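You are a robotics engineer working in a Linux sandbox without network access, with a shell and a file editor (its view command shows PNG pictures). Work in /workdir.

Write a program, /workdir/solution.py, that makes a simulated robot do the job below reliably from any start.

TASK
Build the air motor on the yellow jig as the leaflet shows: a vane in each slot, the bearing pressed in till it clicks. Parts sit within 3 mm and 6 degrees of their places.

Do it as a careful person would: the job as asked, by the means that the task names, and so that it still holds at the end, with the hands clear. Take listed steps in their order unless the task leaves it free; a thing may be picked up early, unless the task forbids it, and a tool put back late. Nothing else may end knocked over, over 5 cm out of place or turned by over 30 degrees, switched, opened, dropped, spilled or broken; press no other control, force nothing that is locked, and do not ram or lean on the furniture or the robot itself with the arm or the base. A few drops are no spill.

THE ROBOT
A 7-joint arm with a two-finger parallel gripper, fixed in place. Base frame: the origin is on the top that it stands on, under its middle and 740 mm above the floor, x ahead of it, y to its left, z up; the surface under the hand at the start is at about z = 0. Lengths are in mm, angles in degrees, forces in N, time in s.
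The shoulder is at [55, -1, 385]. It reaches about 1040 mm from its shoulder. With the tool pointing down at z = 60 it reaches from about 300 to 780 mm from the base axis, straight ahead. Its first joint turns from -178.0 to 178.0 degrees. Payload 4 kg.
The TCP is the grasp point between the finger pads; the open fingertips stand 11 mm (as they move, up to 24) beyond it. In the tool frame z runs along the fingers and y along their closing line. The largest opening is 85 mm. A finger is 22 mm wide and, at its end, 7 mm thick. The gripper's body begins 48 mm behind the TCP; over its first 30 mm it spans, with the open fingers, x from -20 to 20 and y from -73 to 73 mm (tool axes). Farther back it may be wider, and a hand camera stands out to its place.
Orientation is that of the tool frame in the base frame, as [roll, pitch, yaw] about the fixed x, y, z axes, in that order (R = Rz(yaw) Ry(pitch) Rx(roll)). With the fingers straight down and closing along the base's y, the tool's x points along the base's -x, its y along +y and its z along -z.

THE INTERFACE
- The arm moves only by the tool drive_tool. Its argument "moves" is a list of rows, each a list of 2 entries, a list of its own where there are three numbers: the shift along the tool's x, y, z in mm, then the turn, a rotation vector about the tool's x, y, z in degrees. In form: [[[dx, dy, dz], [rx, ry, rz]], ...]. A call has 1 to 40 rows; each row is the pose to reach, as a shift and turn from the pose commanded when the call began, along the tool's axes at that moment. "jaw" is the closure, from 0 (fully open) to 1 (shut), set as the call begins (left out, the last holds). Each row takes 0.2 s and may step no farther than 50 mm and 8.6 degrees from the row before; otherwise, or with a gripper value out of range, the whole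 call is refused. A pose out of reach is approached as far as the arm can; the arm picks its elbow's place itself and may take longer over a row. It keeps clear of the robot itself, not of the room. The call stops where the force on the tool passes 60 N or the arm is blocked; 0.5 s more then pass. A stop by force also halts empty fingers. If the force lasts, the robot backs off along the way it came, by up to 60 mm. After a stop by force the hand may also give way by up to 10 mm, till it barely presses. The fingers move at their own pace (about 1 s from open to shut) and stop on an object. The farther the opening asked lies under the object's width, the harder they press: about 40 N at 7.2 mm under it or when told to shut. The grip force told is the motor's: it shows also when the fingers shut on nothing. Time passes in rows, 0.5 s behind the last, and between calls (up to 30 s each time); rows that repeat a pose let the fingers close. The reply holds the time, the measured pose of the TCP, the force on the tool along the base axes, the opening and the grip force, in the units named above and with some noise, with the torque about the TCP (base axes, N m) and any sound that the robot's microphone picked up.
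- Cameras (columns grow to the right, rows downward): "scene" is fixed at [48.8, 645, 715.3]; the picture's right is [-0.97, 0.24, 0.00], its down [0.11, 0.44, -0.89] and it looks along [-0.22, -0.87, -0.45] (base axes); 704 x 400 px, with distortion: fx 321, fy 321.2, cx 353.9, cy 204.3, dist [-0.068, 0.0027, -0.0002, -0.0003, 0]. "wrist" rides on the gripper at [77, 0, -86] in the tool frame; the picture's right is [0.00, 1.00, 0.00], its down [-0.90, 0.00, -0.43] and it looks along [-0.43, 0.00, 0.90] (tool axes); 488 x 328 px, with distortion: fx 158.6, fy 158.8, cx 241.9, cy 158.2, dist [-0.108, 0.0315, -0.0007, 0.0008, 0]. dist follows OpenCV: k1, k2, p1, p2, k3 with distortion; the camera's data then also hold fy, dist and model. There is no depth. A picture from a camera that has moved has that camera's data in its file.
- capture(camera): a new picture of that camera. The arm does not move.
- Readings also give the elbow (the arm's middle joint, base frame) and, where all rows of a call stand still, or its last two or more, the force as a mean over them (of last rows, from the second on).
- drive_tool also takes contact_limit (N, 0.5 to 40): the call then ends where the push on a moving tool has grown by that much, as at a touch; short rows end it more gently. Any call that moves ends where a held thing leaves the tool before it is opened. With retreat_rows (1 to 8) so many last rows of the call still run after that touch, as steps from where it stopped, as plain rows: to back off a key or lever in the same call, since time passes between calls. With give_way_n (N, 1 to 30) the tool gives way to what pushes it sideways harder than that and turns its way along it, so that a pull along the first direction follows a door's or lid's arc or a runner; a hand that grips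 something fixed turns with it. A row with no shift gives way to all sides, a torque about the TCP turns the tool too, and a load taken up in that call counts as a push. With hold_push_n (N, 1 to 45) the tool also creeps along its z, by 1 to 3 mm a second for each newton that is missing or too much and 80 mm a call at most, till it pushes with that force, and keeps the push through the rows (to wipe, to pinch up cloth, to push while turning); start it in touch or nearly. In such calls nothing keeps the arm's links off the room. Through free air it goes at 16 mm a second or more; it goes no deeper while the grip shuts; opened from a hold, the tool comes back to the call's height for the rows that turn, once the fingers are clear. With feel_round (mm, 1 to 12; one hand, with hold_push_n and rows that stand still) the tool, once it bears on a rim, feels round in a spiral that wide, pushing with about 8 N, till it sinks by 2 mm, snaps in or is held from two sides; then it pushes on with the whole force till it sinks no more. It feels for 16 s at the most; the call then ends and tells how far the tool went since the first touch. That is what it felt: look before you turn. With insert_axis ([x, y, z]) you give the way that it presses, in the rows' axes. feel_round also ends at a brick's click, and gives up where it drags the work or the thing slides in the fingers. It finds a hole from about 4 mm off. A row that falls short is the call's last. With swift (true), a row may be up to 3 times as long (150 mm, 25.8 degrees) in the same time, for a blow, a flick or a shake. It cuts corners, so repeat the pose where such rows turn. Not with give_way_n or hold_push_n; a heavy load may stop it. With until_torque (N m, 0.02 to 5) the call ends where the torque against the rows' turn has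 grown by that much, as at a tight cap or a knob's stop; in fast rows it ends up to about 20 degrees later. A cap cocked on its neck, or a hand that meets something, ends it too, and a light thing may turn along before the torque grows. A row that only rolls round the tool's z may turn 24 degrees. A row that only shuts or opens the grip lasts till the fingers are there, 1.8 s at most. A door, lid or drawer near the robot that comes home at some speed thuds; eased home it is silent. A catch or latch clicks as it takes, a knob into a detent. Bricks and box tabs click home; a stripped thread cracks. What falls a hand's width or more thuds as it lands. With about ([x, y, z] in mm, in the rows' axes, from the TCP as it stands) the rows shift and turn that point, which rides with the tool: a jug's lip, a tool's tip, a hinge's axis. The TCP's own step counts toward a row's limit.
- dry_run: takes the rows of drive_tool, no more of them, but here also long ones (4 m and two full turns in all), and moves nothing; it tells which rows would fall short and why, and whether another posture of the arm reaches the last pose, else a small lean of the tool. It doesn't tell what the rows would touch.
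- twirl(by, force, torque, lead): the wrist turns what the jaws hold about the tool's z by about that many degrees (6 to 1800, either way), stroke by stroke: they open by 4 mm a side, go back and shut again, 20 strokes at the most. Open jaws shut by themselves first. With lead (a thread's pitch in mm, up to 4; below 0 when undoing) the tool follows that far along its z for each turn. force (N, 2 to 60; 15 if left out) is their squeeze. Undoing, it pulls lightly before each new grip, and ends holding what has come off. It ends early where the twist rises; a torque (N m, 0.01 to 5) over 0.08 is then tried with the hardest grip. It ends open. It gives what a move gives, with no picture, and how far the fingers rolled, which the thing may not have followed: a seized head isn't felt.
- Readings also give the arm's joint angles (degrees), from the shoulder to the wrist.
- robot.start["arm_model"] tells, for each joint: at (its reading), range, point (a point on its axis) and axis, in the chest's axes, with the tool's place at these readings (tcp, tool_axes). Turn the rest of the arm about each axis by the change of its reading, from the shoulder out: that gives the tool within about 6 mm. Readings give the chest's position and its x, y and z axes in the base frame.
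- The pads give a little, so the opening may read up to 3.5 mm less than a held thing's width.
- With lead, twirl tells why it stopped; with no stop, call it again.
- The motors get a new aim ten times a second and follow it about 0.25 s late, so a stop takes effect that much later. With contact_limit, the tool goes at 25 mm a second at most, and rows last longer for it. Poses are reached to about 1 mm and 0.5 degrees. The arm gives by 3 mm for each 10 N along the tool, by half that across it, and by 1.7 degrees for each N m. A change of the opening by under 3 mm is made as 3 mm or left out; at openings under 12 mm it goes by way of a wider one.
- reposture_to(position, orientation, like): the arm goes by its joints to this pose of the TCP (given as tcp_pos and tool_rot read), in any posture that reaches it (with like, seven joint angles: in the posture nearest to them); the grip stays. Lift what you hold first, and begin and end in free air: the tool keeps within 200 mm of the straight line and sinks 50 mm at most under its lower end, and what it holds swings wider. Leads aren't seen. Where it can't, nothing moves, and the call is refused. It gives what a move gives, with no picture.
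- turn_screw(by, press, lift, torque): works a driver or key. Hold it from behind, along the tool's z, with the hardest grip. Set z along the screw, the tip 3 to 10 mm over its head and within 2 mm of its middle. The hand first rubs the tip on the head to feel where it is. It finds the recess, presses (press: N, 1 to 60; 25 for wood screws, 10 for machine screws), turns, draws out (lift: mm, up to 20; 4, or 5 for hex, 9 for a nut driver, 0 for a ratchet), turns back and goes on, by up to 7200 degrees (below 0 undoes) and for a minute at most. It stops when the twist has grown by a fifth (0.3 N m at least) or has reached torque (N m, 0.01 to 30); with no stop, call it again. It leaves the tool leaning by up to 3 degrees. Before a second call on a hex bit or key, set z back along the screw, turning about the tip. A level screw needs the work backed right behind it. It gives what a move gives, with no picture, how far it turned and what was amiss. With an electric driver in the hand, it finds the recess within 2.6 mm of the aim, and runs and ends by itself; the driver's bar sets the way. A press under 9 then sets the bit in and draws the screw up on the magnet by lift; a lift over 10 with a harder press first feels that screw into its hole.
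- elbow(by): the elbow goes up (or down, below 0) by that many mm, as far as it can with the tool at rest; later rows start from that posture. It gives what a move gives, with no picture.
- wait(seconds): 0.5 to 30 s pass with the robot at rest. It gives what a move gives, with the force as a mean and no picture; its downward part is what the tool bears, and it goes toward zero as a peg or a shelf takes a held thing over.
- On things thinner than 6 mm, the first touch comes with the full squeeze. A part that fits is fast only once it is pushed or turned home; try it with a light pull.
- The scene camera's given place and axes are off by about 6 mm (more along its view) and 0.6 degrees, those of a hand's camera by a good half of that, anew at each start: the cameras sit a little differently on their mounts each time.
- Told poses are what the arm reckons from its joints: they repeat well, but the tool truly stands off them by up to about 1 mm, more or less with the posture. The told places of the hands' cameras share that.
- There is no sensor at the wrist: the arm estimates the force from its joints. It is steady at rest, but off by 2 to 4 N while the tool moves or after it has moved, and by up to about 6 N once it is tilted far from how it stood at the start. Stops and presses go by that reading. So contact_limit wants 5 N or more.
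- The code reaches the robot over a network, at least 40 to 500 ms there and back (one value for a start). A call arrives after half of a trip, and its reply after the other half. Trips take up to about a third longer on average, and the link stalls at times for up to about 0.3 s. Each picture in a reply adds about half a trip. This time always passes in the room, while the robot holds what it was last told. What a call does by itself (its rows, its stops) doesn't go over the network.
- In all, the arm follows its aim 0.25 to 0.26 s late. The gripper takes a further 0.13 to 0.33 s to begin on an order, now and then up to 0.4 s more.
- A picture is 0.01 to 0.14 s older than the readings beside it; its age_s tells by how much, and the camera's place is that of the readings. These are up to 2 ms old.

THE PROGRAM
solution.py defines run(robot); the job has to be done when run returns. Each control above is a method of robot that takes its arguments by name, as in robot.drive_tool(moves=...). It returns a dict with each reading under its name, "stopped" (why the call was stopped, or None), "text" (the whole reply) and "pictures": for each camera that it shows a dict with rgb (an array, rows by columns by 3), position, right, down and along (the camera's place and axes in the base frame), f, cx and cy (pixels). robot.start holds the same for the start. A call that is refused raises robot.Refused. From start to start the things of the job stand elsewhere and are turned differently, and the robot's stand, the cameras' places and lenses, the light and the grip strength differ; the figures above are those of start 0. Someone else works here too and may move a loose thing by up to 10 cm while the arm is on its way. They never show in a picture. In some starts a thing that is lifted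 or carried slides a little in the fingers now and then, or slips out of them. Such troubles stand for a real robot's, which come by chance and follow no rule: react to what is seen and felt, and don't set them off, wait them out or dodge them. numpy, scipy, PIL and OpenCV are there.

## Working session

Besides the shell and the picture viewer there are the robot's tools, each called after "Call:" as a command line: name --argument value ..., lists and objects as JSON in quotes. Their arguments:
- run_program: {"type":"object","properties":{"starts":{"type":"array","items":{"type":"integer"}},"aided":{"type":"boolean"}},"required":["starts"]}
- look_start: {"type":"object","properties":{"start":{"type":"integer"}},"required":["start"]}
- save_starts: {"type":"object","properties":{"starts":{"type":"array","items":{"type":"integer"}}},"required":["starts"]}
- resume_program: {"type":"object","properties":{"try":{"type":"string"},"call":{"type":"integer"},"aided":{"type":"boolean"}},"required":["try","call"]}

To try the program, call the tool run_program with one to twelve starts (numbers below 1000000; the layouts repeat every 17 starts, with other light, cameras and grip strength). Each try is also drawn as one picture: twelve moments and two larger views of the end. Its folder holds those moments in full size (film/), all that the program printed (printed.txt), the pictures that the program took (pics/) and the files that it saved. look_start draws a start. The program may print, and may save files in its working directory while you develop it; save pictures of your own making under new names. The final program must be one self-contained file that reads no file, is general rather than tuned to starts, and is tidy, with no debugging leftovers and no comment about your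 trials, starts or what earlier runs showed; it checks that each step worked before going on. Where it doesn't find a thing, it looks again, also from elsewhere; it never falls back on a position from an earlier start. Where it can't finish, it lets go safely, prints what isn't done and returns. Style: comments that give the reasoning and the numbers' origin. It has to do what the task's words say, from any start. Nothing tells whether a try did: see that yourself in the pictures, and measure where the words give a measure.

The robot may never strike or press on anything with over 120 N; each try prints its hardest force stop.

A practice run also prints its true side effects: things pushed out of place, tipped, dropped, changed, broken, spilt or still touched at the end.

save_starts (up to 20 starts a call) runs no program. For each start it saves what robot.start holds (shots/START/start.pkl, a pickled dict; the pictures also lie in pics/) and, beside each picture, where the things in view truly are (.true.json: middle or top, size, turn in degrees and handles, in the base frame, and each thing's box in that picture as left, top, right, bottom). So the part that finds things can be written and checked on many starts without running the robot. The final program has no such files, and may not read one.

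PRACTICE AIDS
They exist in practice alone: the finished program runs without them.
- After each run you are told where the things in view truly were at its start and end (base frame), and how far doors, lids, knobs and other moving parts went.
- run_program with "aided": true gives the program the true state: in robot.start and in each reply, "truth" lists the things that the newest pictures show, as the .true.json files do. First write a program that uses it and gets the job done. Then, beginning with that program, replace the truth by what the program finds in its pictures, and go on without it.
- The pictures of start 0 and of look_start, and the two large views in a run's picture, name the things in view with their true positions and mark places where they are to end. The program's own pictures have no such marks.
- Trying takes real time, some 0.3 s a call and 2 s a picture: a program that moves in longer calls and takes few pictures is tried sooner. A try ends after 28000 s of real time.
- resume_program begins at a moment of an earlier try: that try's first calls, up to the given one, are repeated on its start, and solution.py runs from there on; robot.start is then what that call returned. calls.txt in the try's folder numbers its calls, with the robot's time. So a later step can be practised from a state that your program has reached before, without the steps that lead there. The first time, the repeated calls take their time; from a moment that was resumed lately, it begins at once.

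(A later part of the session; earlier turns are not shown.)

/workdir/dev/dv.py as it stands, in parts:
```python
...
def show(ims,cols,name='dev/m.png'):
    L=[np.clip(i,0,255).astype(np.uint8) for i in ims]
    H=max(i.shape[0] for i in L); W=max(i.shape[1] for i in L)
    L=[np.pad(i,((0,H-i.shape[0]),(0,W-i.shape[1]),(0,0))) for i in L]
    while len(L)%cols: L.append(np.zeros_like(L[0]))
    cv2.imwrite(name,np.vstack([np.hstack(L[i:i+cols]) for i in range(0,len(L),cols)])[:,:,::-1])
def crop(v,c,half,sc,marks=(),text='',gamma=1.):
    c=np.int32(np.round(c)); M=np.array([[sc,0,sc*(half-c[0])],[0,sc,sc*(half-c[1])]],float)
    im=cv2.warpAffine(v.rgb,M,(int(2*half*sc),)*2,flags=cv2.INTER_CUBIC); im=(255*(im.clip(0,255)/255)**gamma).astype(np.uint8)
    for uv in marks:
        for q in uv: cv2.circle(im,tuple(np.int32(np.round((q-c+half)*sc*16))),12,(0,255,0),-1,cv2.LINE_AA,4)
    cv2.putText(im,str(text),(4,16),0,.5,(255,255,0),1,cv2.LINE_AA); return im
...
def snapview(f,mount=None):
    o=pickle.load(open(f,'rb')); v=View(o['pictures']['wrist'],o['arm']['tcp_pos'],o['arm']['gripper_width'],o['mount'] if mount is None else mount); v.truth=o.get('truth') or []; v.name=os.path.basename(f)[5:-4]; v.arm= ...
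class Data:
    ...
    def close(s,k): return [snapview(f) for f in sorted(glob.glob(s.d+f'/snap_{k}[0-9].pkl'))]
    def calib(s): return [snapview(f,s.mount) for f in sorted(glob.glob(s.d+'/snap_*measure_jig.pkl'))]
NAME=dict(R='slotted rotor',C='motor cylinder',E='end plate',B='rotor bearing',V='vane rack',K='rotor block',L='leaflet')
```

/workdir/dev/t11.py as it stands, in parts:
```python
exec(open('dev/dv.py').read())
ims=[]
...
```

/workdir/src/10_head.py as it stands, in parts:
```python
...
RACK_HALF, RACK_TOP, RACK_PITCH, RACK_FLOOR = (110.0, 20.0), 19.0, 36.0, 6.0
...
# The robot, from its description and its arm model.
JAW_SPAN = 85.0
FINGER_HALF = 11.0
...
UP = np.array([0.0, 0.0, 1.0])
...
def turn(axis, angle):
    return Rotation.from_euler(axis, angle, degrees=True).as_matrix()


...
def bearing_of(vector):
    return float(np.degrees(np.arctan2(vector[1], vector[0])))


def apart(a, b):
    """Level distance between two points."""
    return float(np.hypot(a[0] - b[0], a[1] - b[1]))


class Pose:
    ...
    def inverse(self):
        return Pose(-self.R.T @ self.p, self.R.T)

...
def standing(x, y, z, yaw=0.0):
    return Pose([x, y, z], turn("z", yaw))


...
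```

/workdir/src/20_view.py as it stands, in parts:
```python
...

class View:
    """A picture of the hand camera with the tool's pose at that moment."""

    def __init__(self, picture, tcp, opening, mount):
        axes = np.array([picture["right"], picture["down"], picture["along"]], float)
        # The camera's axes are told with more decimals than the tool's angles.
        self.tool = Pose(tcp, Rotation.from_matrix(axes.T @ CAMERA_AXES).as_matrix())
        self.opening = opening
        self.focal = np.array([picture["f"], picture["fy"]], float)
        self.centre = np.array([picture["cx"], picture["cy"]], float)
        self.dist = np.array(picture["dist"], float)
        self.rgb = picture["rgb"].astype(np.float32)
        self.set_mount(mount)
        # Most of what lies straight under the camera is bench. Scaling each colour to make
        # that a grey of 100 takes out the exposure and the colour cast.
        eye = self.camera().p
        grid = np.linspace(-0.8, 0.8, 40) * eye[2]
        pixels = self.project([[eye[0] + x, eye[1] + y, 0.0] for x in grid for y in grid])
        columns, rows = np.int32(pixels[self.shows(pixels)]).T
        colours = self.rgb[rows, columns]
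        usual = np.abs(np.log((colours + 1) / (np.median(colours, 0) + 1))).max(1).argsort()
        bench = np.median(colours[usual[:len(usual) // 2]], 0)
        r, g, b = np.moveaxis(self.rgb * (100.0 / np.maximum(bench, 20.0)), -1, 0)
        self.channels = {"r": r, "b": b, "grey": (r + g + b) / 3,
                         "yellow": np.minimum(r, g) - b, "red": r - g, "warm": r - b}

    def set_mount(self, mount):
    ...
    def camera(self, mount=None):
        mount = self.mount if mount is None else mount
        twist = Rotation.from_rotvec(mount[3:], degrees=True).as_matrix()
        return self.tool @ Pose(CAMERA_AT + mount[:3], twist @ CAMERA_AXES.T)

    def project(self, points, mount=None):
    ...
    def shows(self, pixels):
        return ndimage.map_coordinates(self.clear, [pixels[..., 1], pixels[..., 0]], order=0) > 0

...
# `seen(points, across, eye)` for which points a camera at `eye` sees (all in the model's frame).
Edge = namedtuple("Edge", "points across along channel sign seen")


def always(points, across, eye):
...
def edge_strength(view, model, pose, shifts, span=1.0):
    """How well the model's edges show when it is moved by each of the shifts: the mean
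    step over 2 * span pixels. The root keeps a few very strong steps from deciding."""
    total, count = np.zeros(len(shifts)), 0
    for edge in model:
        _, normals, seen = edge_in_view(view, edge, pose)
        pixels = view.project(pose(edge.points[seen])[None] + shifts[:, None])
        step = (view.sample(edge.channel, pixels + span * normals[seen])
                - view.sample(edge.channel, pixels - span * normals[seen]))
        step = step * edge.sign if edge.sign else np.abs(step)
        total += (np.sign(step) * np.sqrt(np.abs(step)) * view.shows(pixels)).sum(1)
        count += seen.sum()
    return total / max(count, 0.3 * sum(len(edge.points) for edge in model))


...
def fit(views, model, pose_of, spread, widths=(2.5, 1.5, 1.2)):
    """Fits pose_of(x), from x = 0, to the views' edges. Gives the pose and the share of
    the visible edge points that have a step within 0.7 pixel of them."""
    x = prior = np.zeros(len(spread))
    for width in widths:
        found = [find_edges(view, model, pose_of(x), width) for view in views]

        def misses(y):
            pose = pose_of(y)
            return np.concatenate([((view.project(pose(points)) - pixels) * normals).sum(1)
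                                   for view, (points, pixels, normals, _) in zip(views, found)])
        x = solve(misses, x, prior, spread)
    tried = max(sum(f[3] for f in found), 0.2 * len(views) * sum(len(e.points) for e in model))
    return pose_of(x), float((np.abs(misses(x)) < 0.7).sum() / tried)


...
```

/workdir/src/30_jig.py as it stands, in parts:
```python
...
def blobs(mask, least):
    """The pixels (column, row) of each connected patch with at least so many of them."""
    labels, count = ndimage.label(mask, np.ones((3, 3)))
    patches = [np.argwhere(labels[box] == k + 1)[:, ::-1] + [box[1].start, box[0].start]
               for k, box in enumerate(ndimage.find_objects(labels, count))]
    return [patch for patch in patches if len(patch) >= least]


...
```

View /workdir/dev/m.png

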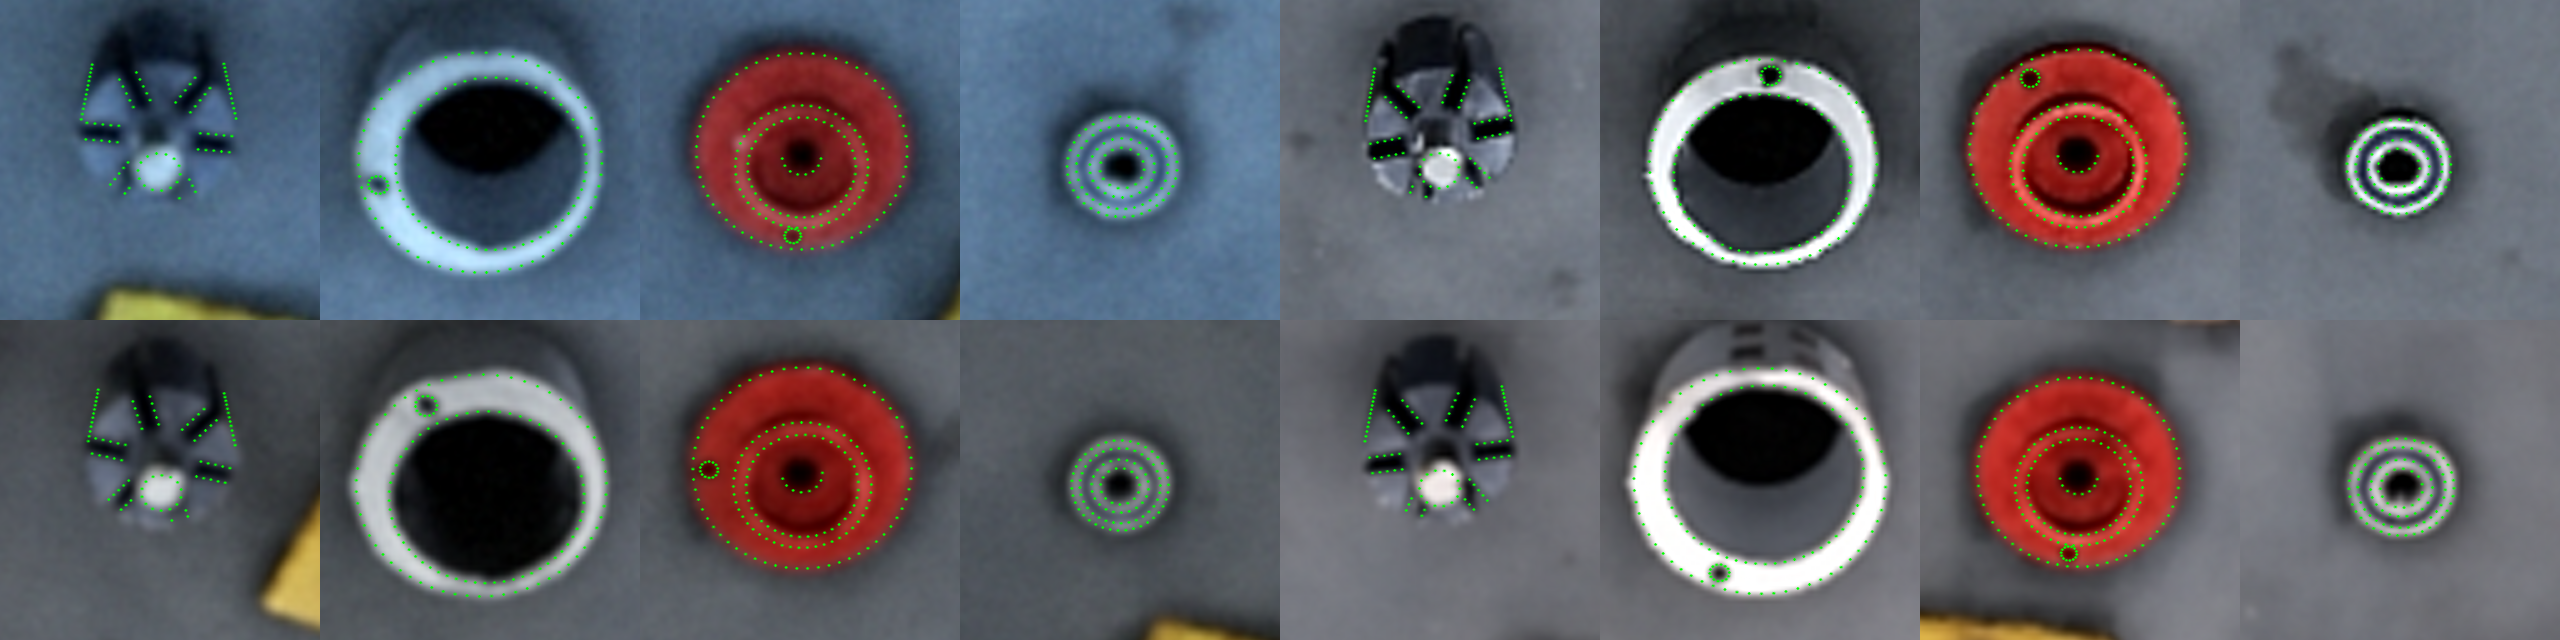

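```bash
cd /workdir; python3 - <<'EOF'
s=open('src/20_view.py').read()
s=s.replace("return total / max(count, 0.3 * sum(len(edge.points) for edge in model))","return total / max(count, FEWEST_POINTS)")
s=s.replace("tried = max(sum(f[3] for f in found), 0.2 * len(views) * sum(len(e.points) for e in model))","tried = max(sum(f[3] for f in found), FEWEST_POINTS * len(views))")
s=s.replace('''channel sign seen")
''','''channel sign seen")
FEWEST_POINTS = 30      # a model that shows fewer edge points than this scores less
''')
open('src/20_view.py','w').write(s)
EOF
cat > src/37_chart.py <<'EOF'


# ---------------------------------------------------------------- the bench from above

class Chart:
    """Top-down maps of the bench, blended from several views. A thing is sharp in the map
    that is made for the height of its top; what lies higher or lower is smeared."""
    CELL = 1.5

    def __init__(self, views, jig):
        self.views, self.jig, self.maps = views, jig, {}
        x, y = np.meshgrid(np.arange(-450, 600, self.CELL), np.arange(-400, 350, self.CELL))
        self.points = jig(np.dstack([x, y, np.zeros_like(x)]))
        self.free = np.hypot(self.points[..., 0], self.points[..., 1]) > STAND_R + 10
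        self.leaflet = self.find_leaflet()

    def level(self, z):
        if z not in self.maps:
            points = self.points[::4, ::4] + z * UP     # in between, the pixels are interpolated
            columns, rows = np.float32(np.indices(self.free.shape)[::-1] / 4)
            sums, weights = 0.0, 0.0
            for view in self.views:
                eye = view.camera().p
                steepness = (eye[2] - z) / np.linalg.norm(points - eye, axis=-1)
                fine = cv2.remap(np.float32(np.dstack([view.project(points), steepness])),
                                 columns, rows, cv2.INTER_LINEAR, borderMode=cv2.BORDER_REPLICATE)
                pixels = np.ascontiguousarray(fine[..., :2])
                weight = cv2.remap(view.clear, pixels, None, cv2.INTER_NEAREST) * fine[..., 2] ** 6
                sums += weight[..., None] * cv2.remap(view.colours, pixels, None, cv2.INTER_LINEAR)
                weights += weight
            # What no view shows is filled with the bench's grey.
            self.maps[z] = channels_of((sums + 100 * 1e-4) / (weights + 1e-4)[..., None])
        return self.maps[z]

    def find_leaflet(self):
        """The pose of the middle of the leaflet's lower edge, or None. Its drawings would
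        pass for parts, so it is struck from the area that is searched."""
        paper = (self.level(8.0)["b"] > 135) & self.free
        paper[:int(480 / self.CELL)] = False        # it stands behind the jig
        patches = blobs(paper, 3000)
        if not patches:
            return None
        hull = cv2.convexHull(np.int32(max(patches, key=len)))
        cover = cv2.fillConvexPoly(np.zeros(paper.shape, np.uint8), hull, 1)
        self.free &= cv2.dilate(cover, np.ones((9, 9))) == 0
        ends = cv2.approxPolyDP(hull, 5.0, True)[:, 0]
        # The outline runs anticlockwise, so the lower edge is the side that gains most x.
        k = np.argmax(np.roll(ends[:, 0], -1) - ends[:, 0])
        left, right = (self.points[row, column] for column, row in np.roll(ends, -k, 0)[:2])
        return standing(*(left + right) / 2, bearing_of(right - left))

    def template(self, half, values_at):
        x, y = np.meshgrid(*[np.arange(-(half // self.CELL), half // self.CELL + 1) * self.CELL] * 2)
        return values_at(x, y)

    def matches(self, image, templates, count):
        """The places where one of the templates (NaN: doesn't matter) fits best, each as
        (score, point, which template). The score is the correlation; a floor under the
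        image's spread keeps faint stains from scoring like real things."""
        image, scores = np.float32(image), []
        for template in templates:
            inside = np.float32(np.isfinite(template)) / np.isfinite(template).sum()
            pattern = np.nan_to_num((template - np.nanmean(template)) / np.nanstd(template))
            mean = cv2.filter2D(image, -1, inside)
            spread = np.maximum(cv2.filter2D(image * image, -1, inside) - mean * mean, 0)
            scores.append(cv2.filter2D(image, -1, pattern * inside) / np.sqrt(spread + 15.0 ** 2))
        best = np.max(scores, 0) * self.free
        peaks = np.argwhere((best == ndimage.maximum_filter(best, 15)) & (best > 0.1))
        peaks = sorted(map(tuple, peaks), key=lambda peak: -best[peak])[:count]
        return [(float(best[peak]), self.points[peak], int(np.argmax([s[peak] for s in scores])))
                for peak in peaks]

    def round_things(self, z, channel, profile, count=3):
        """Matches a profile of (outer radius, value) steps."""
        radii, values = np.transpose(profile)
        template = self.template(radii[-1], lambda x, y: np.append(values, np.nan)[
            np.searchsorted(radii, np.hypot(x, y))])
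        return [(score, point) for score, point, _ in
                self.matches(self.level(z)[channel], [template], count)]

    def oblong_things(self, image, half_x, half_y, count=3):
        """Matches a bright rectangle with a dark border, turned every way."""
        def turned(x, y, angle):
            u, v, _ = np.abs(np.dstack([x, y, 0 * x]) @ turn("z", angle)).transpose(2, 0, 1)
            beyond = np.maximum(u - half_x, v - half_y)
            return np.where(beyond < 8.0, beyond < 0.0, np.nan)

        angles = np.arange(0.0, 180.0, 5.0 if half_x > 50 else 15.0)
        templates = [self.template(np.hypot(half_x, half_y) + 8, lambda x, y: turned(x, y, angle))
                     for angle in angles]
        return [(score, standing(*point, self.jig.yaw + angles[k]))
                for score, point, k in self.matches(image, templates, count)]

    def tinted(self, z, redness, tolerance):
        """100 where the map is a brown or orange with this share of red over green."""
        level = self.level(z)
        red, yellow = level["red"] / (level["r"] + 10), level["yellow"] / (level["r"] + 10)
        return 100 * np.exp(-((red - redness) / tolerance) ** 2 - ((yellow - 0.2) / 0.17) ** 2)
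EOF
python3 - <<'EOF'
s=open('src/20_view.py').read()
s=s.replace('''        r, g, b = np.moveaxis(self.rgb * (100.0 / np.maximum(bench, 20.0)), -1, 0)
        self.channels = {"r": r, "b": b, "grey": (r + g + b) / 3,
                         "yellow": np.minimum(r, g) - b, "red": r - g, "warm": r - b}
''','''        self.colours = np.float32(self.rgb * (100.0 / np.maximum(bench, 20.0)))
        self.channels = channels_of(self.colours)
''')
s=s.replace('''class View:''','''def channels_of(colours):
    r, g, b = np.moveaxis(colours, -1, 0)
    return {"r": r, "b": b, "grey": (r + g + b) / 3,
            "yellow": np.minimum(r, g) - b, "red": r - g, "warm": r - b}


class View:''')
open('src/20_view.py','w').write(s)
s=open('src/10_head.py').read()
s=s.replace('''JAW_SPAN = 85.0''','''STAND_R = 125.0             # its round foot, from pictures
JAW_SPAN = 85.0''')
open('src/10_head.py','w').write(s)
EOF
cat > dev/t12.py <<'EOF'
exec(open('dev/dv.py').read())
def rep(k,L,d):
    t=d.T[NAME[k]]; o=f' |{k}'
    for s,p in L:
        q=p.p if isinstance(p,Pose) else p; e=apart(q,t['centre'])
        o+=f' {s:.2f}'+(f'*{e:.0f}' if e<20 else 'c' if apart(q,d.T[NAME["C"]]['centre'])<25 else 'j' if apart(q,d.jig.p)<40 else 'e' if apart(q,d.T[NAME["E"]]['centre'])<25 else '')
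    return o
for n in range(17):
    d=Data(n); t0=time.time(); c=Chart(d.survey,d.jig); o=f'{n:2d}'
    L=d.T['leaflet']; l=standing(*L['centre'][:2],0,L['yaw']).inverse()@c.leaflet; o+=f' L{l.p[0]:.0f},{l.p[1]:.0f},{l.yaw:.0f}'
    o+=rep('B',c.round_things(8.,'r',[(5.2,30),(7.6,160),(10.7,80),(12.9,160),(16,90)],2),d)
    o+=rep('C',c.round_things(38.,'grey',[(19,20),(22,80),(27,150),(32,85)],2),d)
    o+=rep('E',c.round_things(8.,'red',[(27,100),(35,0)],2),d)
    o+=rep('R',c.round_things(38.,'grey',[(17.7,40),(27,90)],4),d)
    o+=rep('V',c.oblong_things(c.tinted(19.,.27,.15),*RACK_HALF,2),d)
    o+=rep('K',c.oblong_things(c.tinted(29.,.27,.15),40,35,2),d)
    print(o,f'{time.time()-t0:.1f}s')
EOF
python3 dev/t12.py
```

```text
 0 L0,-95,0 |B 0.50*0 0.28j |C 0.85*2 0.40 |E 0.88*0 0.44 |R 0.82c 0.48 0.45*12 0.45 |V 0.80*1 0.21 |K 0.87*1 0.46 2.5s
 1 L2,-95,1 |B 0.62*1 0.27e |C 0.84*1 0.53 |E 0.86*0 0.47 |R 0.75c 0.51*3 0.46 0.46 |V 0.79*1 0.36 |K 0.85*1 0.46 2.5s
 2 L-1,-97,-0 |B 0.60*1 0.30j |C 0.84*2 0.50 |E 0.85*0 0.44 |R 0.79c 0.58*4 0.52 0.45 |V 0.82*1 0.34 |K 0.73*4 0.42 2.6s
 3 L0,-97,0 |B 0.66*1 0.33e |C 0.83*2 0.46 |E 0.87*1 0.47 |R 0.75c 0.49*18 0.46 0.44 |V 0.80*0 0.22 |K 0.80*3 0.45 2.4s
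 4 L2,-98,0 |B 0.61*1 0.32e |C 0.83*3 0.47 |E 0.87*1 0.47 |R 0.78c 0.47*2 0.46 0.45 |V 0.77*1 0.41 |K 0.83*3 0.55 2.4s
 5 L1,-95,-0 |B 0.68*1 0.34e |C 0.83*1 0.45 |E 0.86*1 0.44 |R 0.74c 0.47 0.46*8 0.45 |V 0.80*2 0.21 |K 0.84*2 0.46 3.1s
 6 L0,-96,0 |B 0.51*2 0.26 |C 0.84*1 0.46 |E 0.86*2 0.41 |R 0.81c 0.51 0.50*10 0.45 |V 0.75*3 0.22j |K 0.79*3 0.49 2.5s
 7 L0,-95,0 |B 0.42*1 0.28j |C 0.89*3 0.38 |E 0.86*1 0.44 |R 0.84c 0.46 0.45 0.45 |V 0.80*1 0.21 |K 0.84*1 0.47 2.3s
 8 L1,-96,0 |B 0.61*0 0.26e |C 0.80*3 0.44 |E 0.88*1 0.50 |R 0.78c 0.52*13 0.51 0.49 |V 0.74*2 0.29 |K 0.78*4 0.49 2.2s
 9 L0,-97,0 |B 0.64*1 0.29e |C 0.87*2 0.40 |E 0.87*1 0.47 |R 0.77c 0.46 0.45 0.43 |V 0.75*0 0.40 |K 0.83*2 0.49 2.9s
10 L-0,-96,1 |B 0.60*0 0.28e |C 0.81*0 0.57 |E 0.87*1 0.49 |R 0.76c 0.68 0.48 0.48 |V 0.74*1 0.37 |K 0.77*3 0.47 3.2s
11 L1,-96,0 |B 0.48*1 0.24 |C 0.85*2 0.40 |E 0.86*0 0.43 |R 0.82c 0.46 0.46*12 0.44 |V 0.75*0 0.39 |K 0.74*4 0.59 3.0s
12 L-0,-96,0 |B 0.56*1 0.31e |C 0.79*3 0.41 |E 0.85*1 0.40 |R 0.76c 0.51 0.49 0.46*16 |V 0.76*1 0.21 |K 0.80*3 0.45 2.9s
13 L-1,-95,-0 |B 0.50*1 0.27j |C 0.82*2 0.42 |E 0.85*2 0.49 |R 0.79c 0.50*13 0.46 0.43 |V 0.71*2 0.26 |K 0.83*0 0.50 2.9s
14 L-0,-96,-0 |B 0.59*1 0.30e |C 0.80*1 0.47 |E 0.85*1 0.47 |R 0.76c 0.56 0.50*7 0.48 |V 0.82*1 0.22 |K 0.86*2 0.45 2.7s
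15 L0,-96,0 |B 0.58*1 0.28j |C 0.87*2 0.42 |E 0.84*1 0.44 |R 0.76c 0.48 0.46 0.43e |V 0.80*2 0.22 |K 0.73*4 0.45 2.7s
16 L2,-97,0 |B 0.59*1 0.29e |C 0.87*1 0.49 |E 0.87*1 0.49 |R 0.78c 0.46 0.44 0.44 |V 0.65*2 0.30 |K 0.83*2 0.52 2.4s
```

```bash
cd /workdir; python3 - <<'EOF'
exec(open('dev/dv.py').read())
ims=[]
for n in (0,2,3,7,9,10,15,16):
    d=Data(n); c=Chart(d.survey,d.jig); t=d.T[NAME['R']]
    i,j=np.unravel_index(np.argmin(np.linalg.norm(c.points[...,:2]-t['centre'][:2],axis=-1)),c.free.shape)
    for z in (20.,45.,60.,76.):
        L=c.level(z); im=np.dstack([L['r'],L['r']-L['red'],L['b']])[i-40:i+40,j-40:j+40]*1.3
        ims.append(cv2.resize(im,None,fx=2.6,fy=2.6,interpolation=cv2.INTER_CUBIC))
show(ims,8)
EOF
```

```text
(no output)
```

View /workdir/dev/m.png

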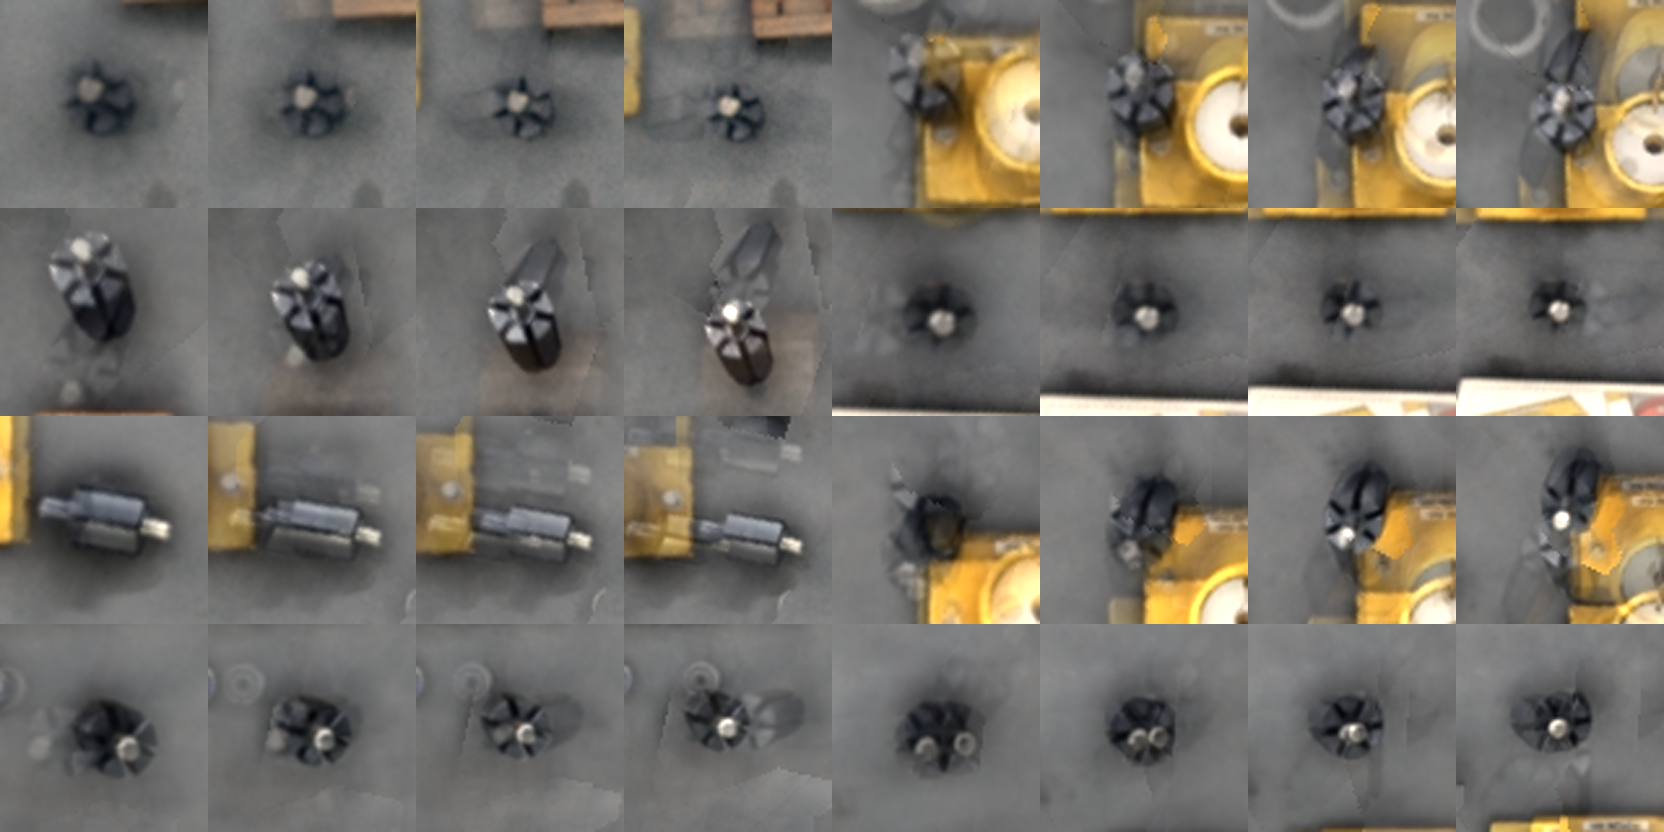

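```bash
cd /workdir; python3 - <<'EOF'
exec(open('dev/dv.py').read())
d=Data(9); t=d.T[NAME['R']]; print(t); c=np.array(t['centre'],float)
V=d.close('R')+d.close('B')+sorted(d.survey,key=lambda v:apart(v.camera().p,c))[:3]+d.calib()[:5]
ims=[]
for v in V:
    u=v.project(c)
    if v.shows(u[None])[0]:
        h=45*158/np.linalg.norm(v.camera().p-c)*1.2
        ims.append(crop(v,u,h,150/h,gamma=.8)[:299,:299])
v=snapview(glob.glob('runs/009_start1/snap_b_done2.pkl')[0]); 
show(ims,6)
EOF
```

```text
{'name': 'slotted rotor', 'centre': [591.0, -278.0, 18.0], 'size': [36.0, 36.0, 76.0], 'yaw': -124.0, 'tilt': 90, 'foot_top_z': [-3.0, 39.0]}
```

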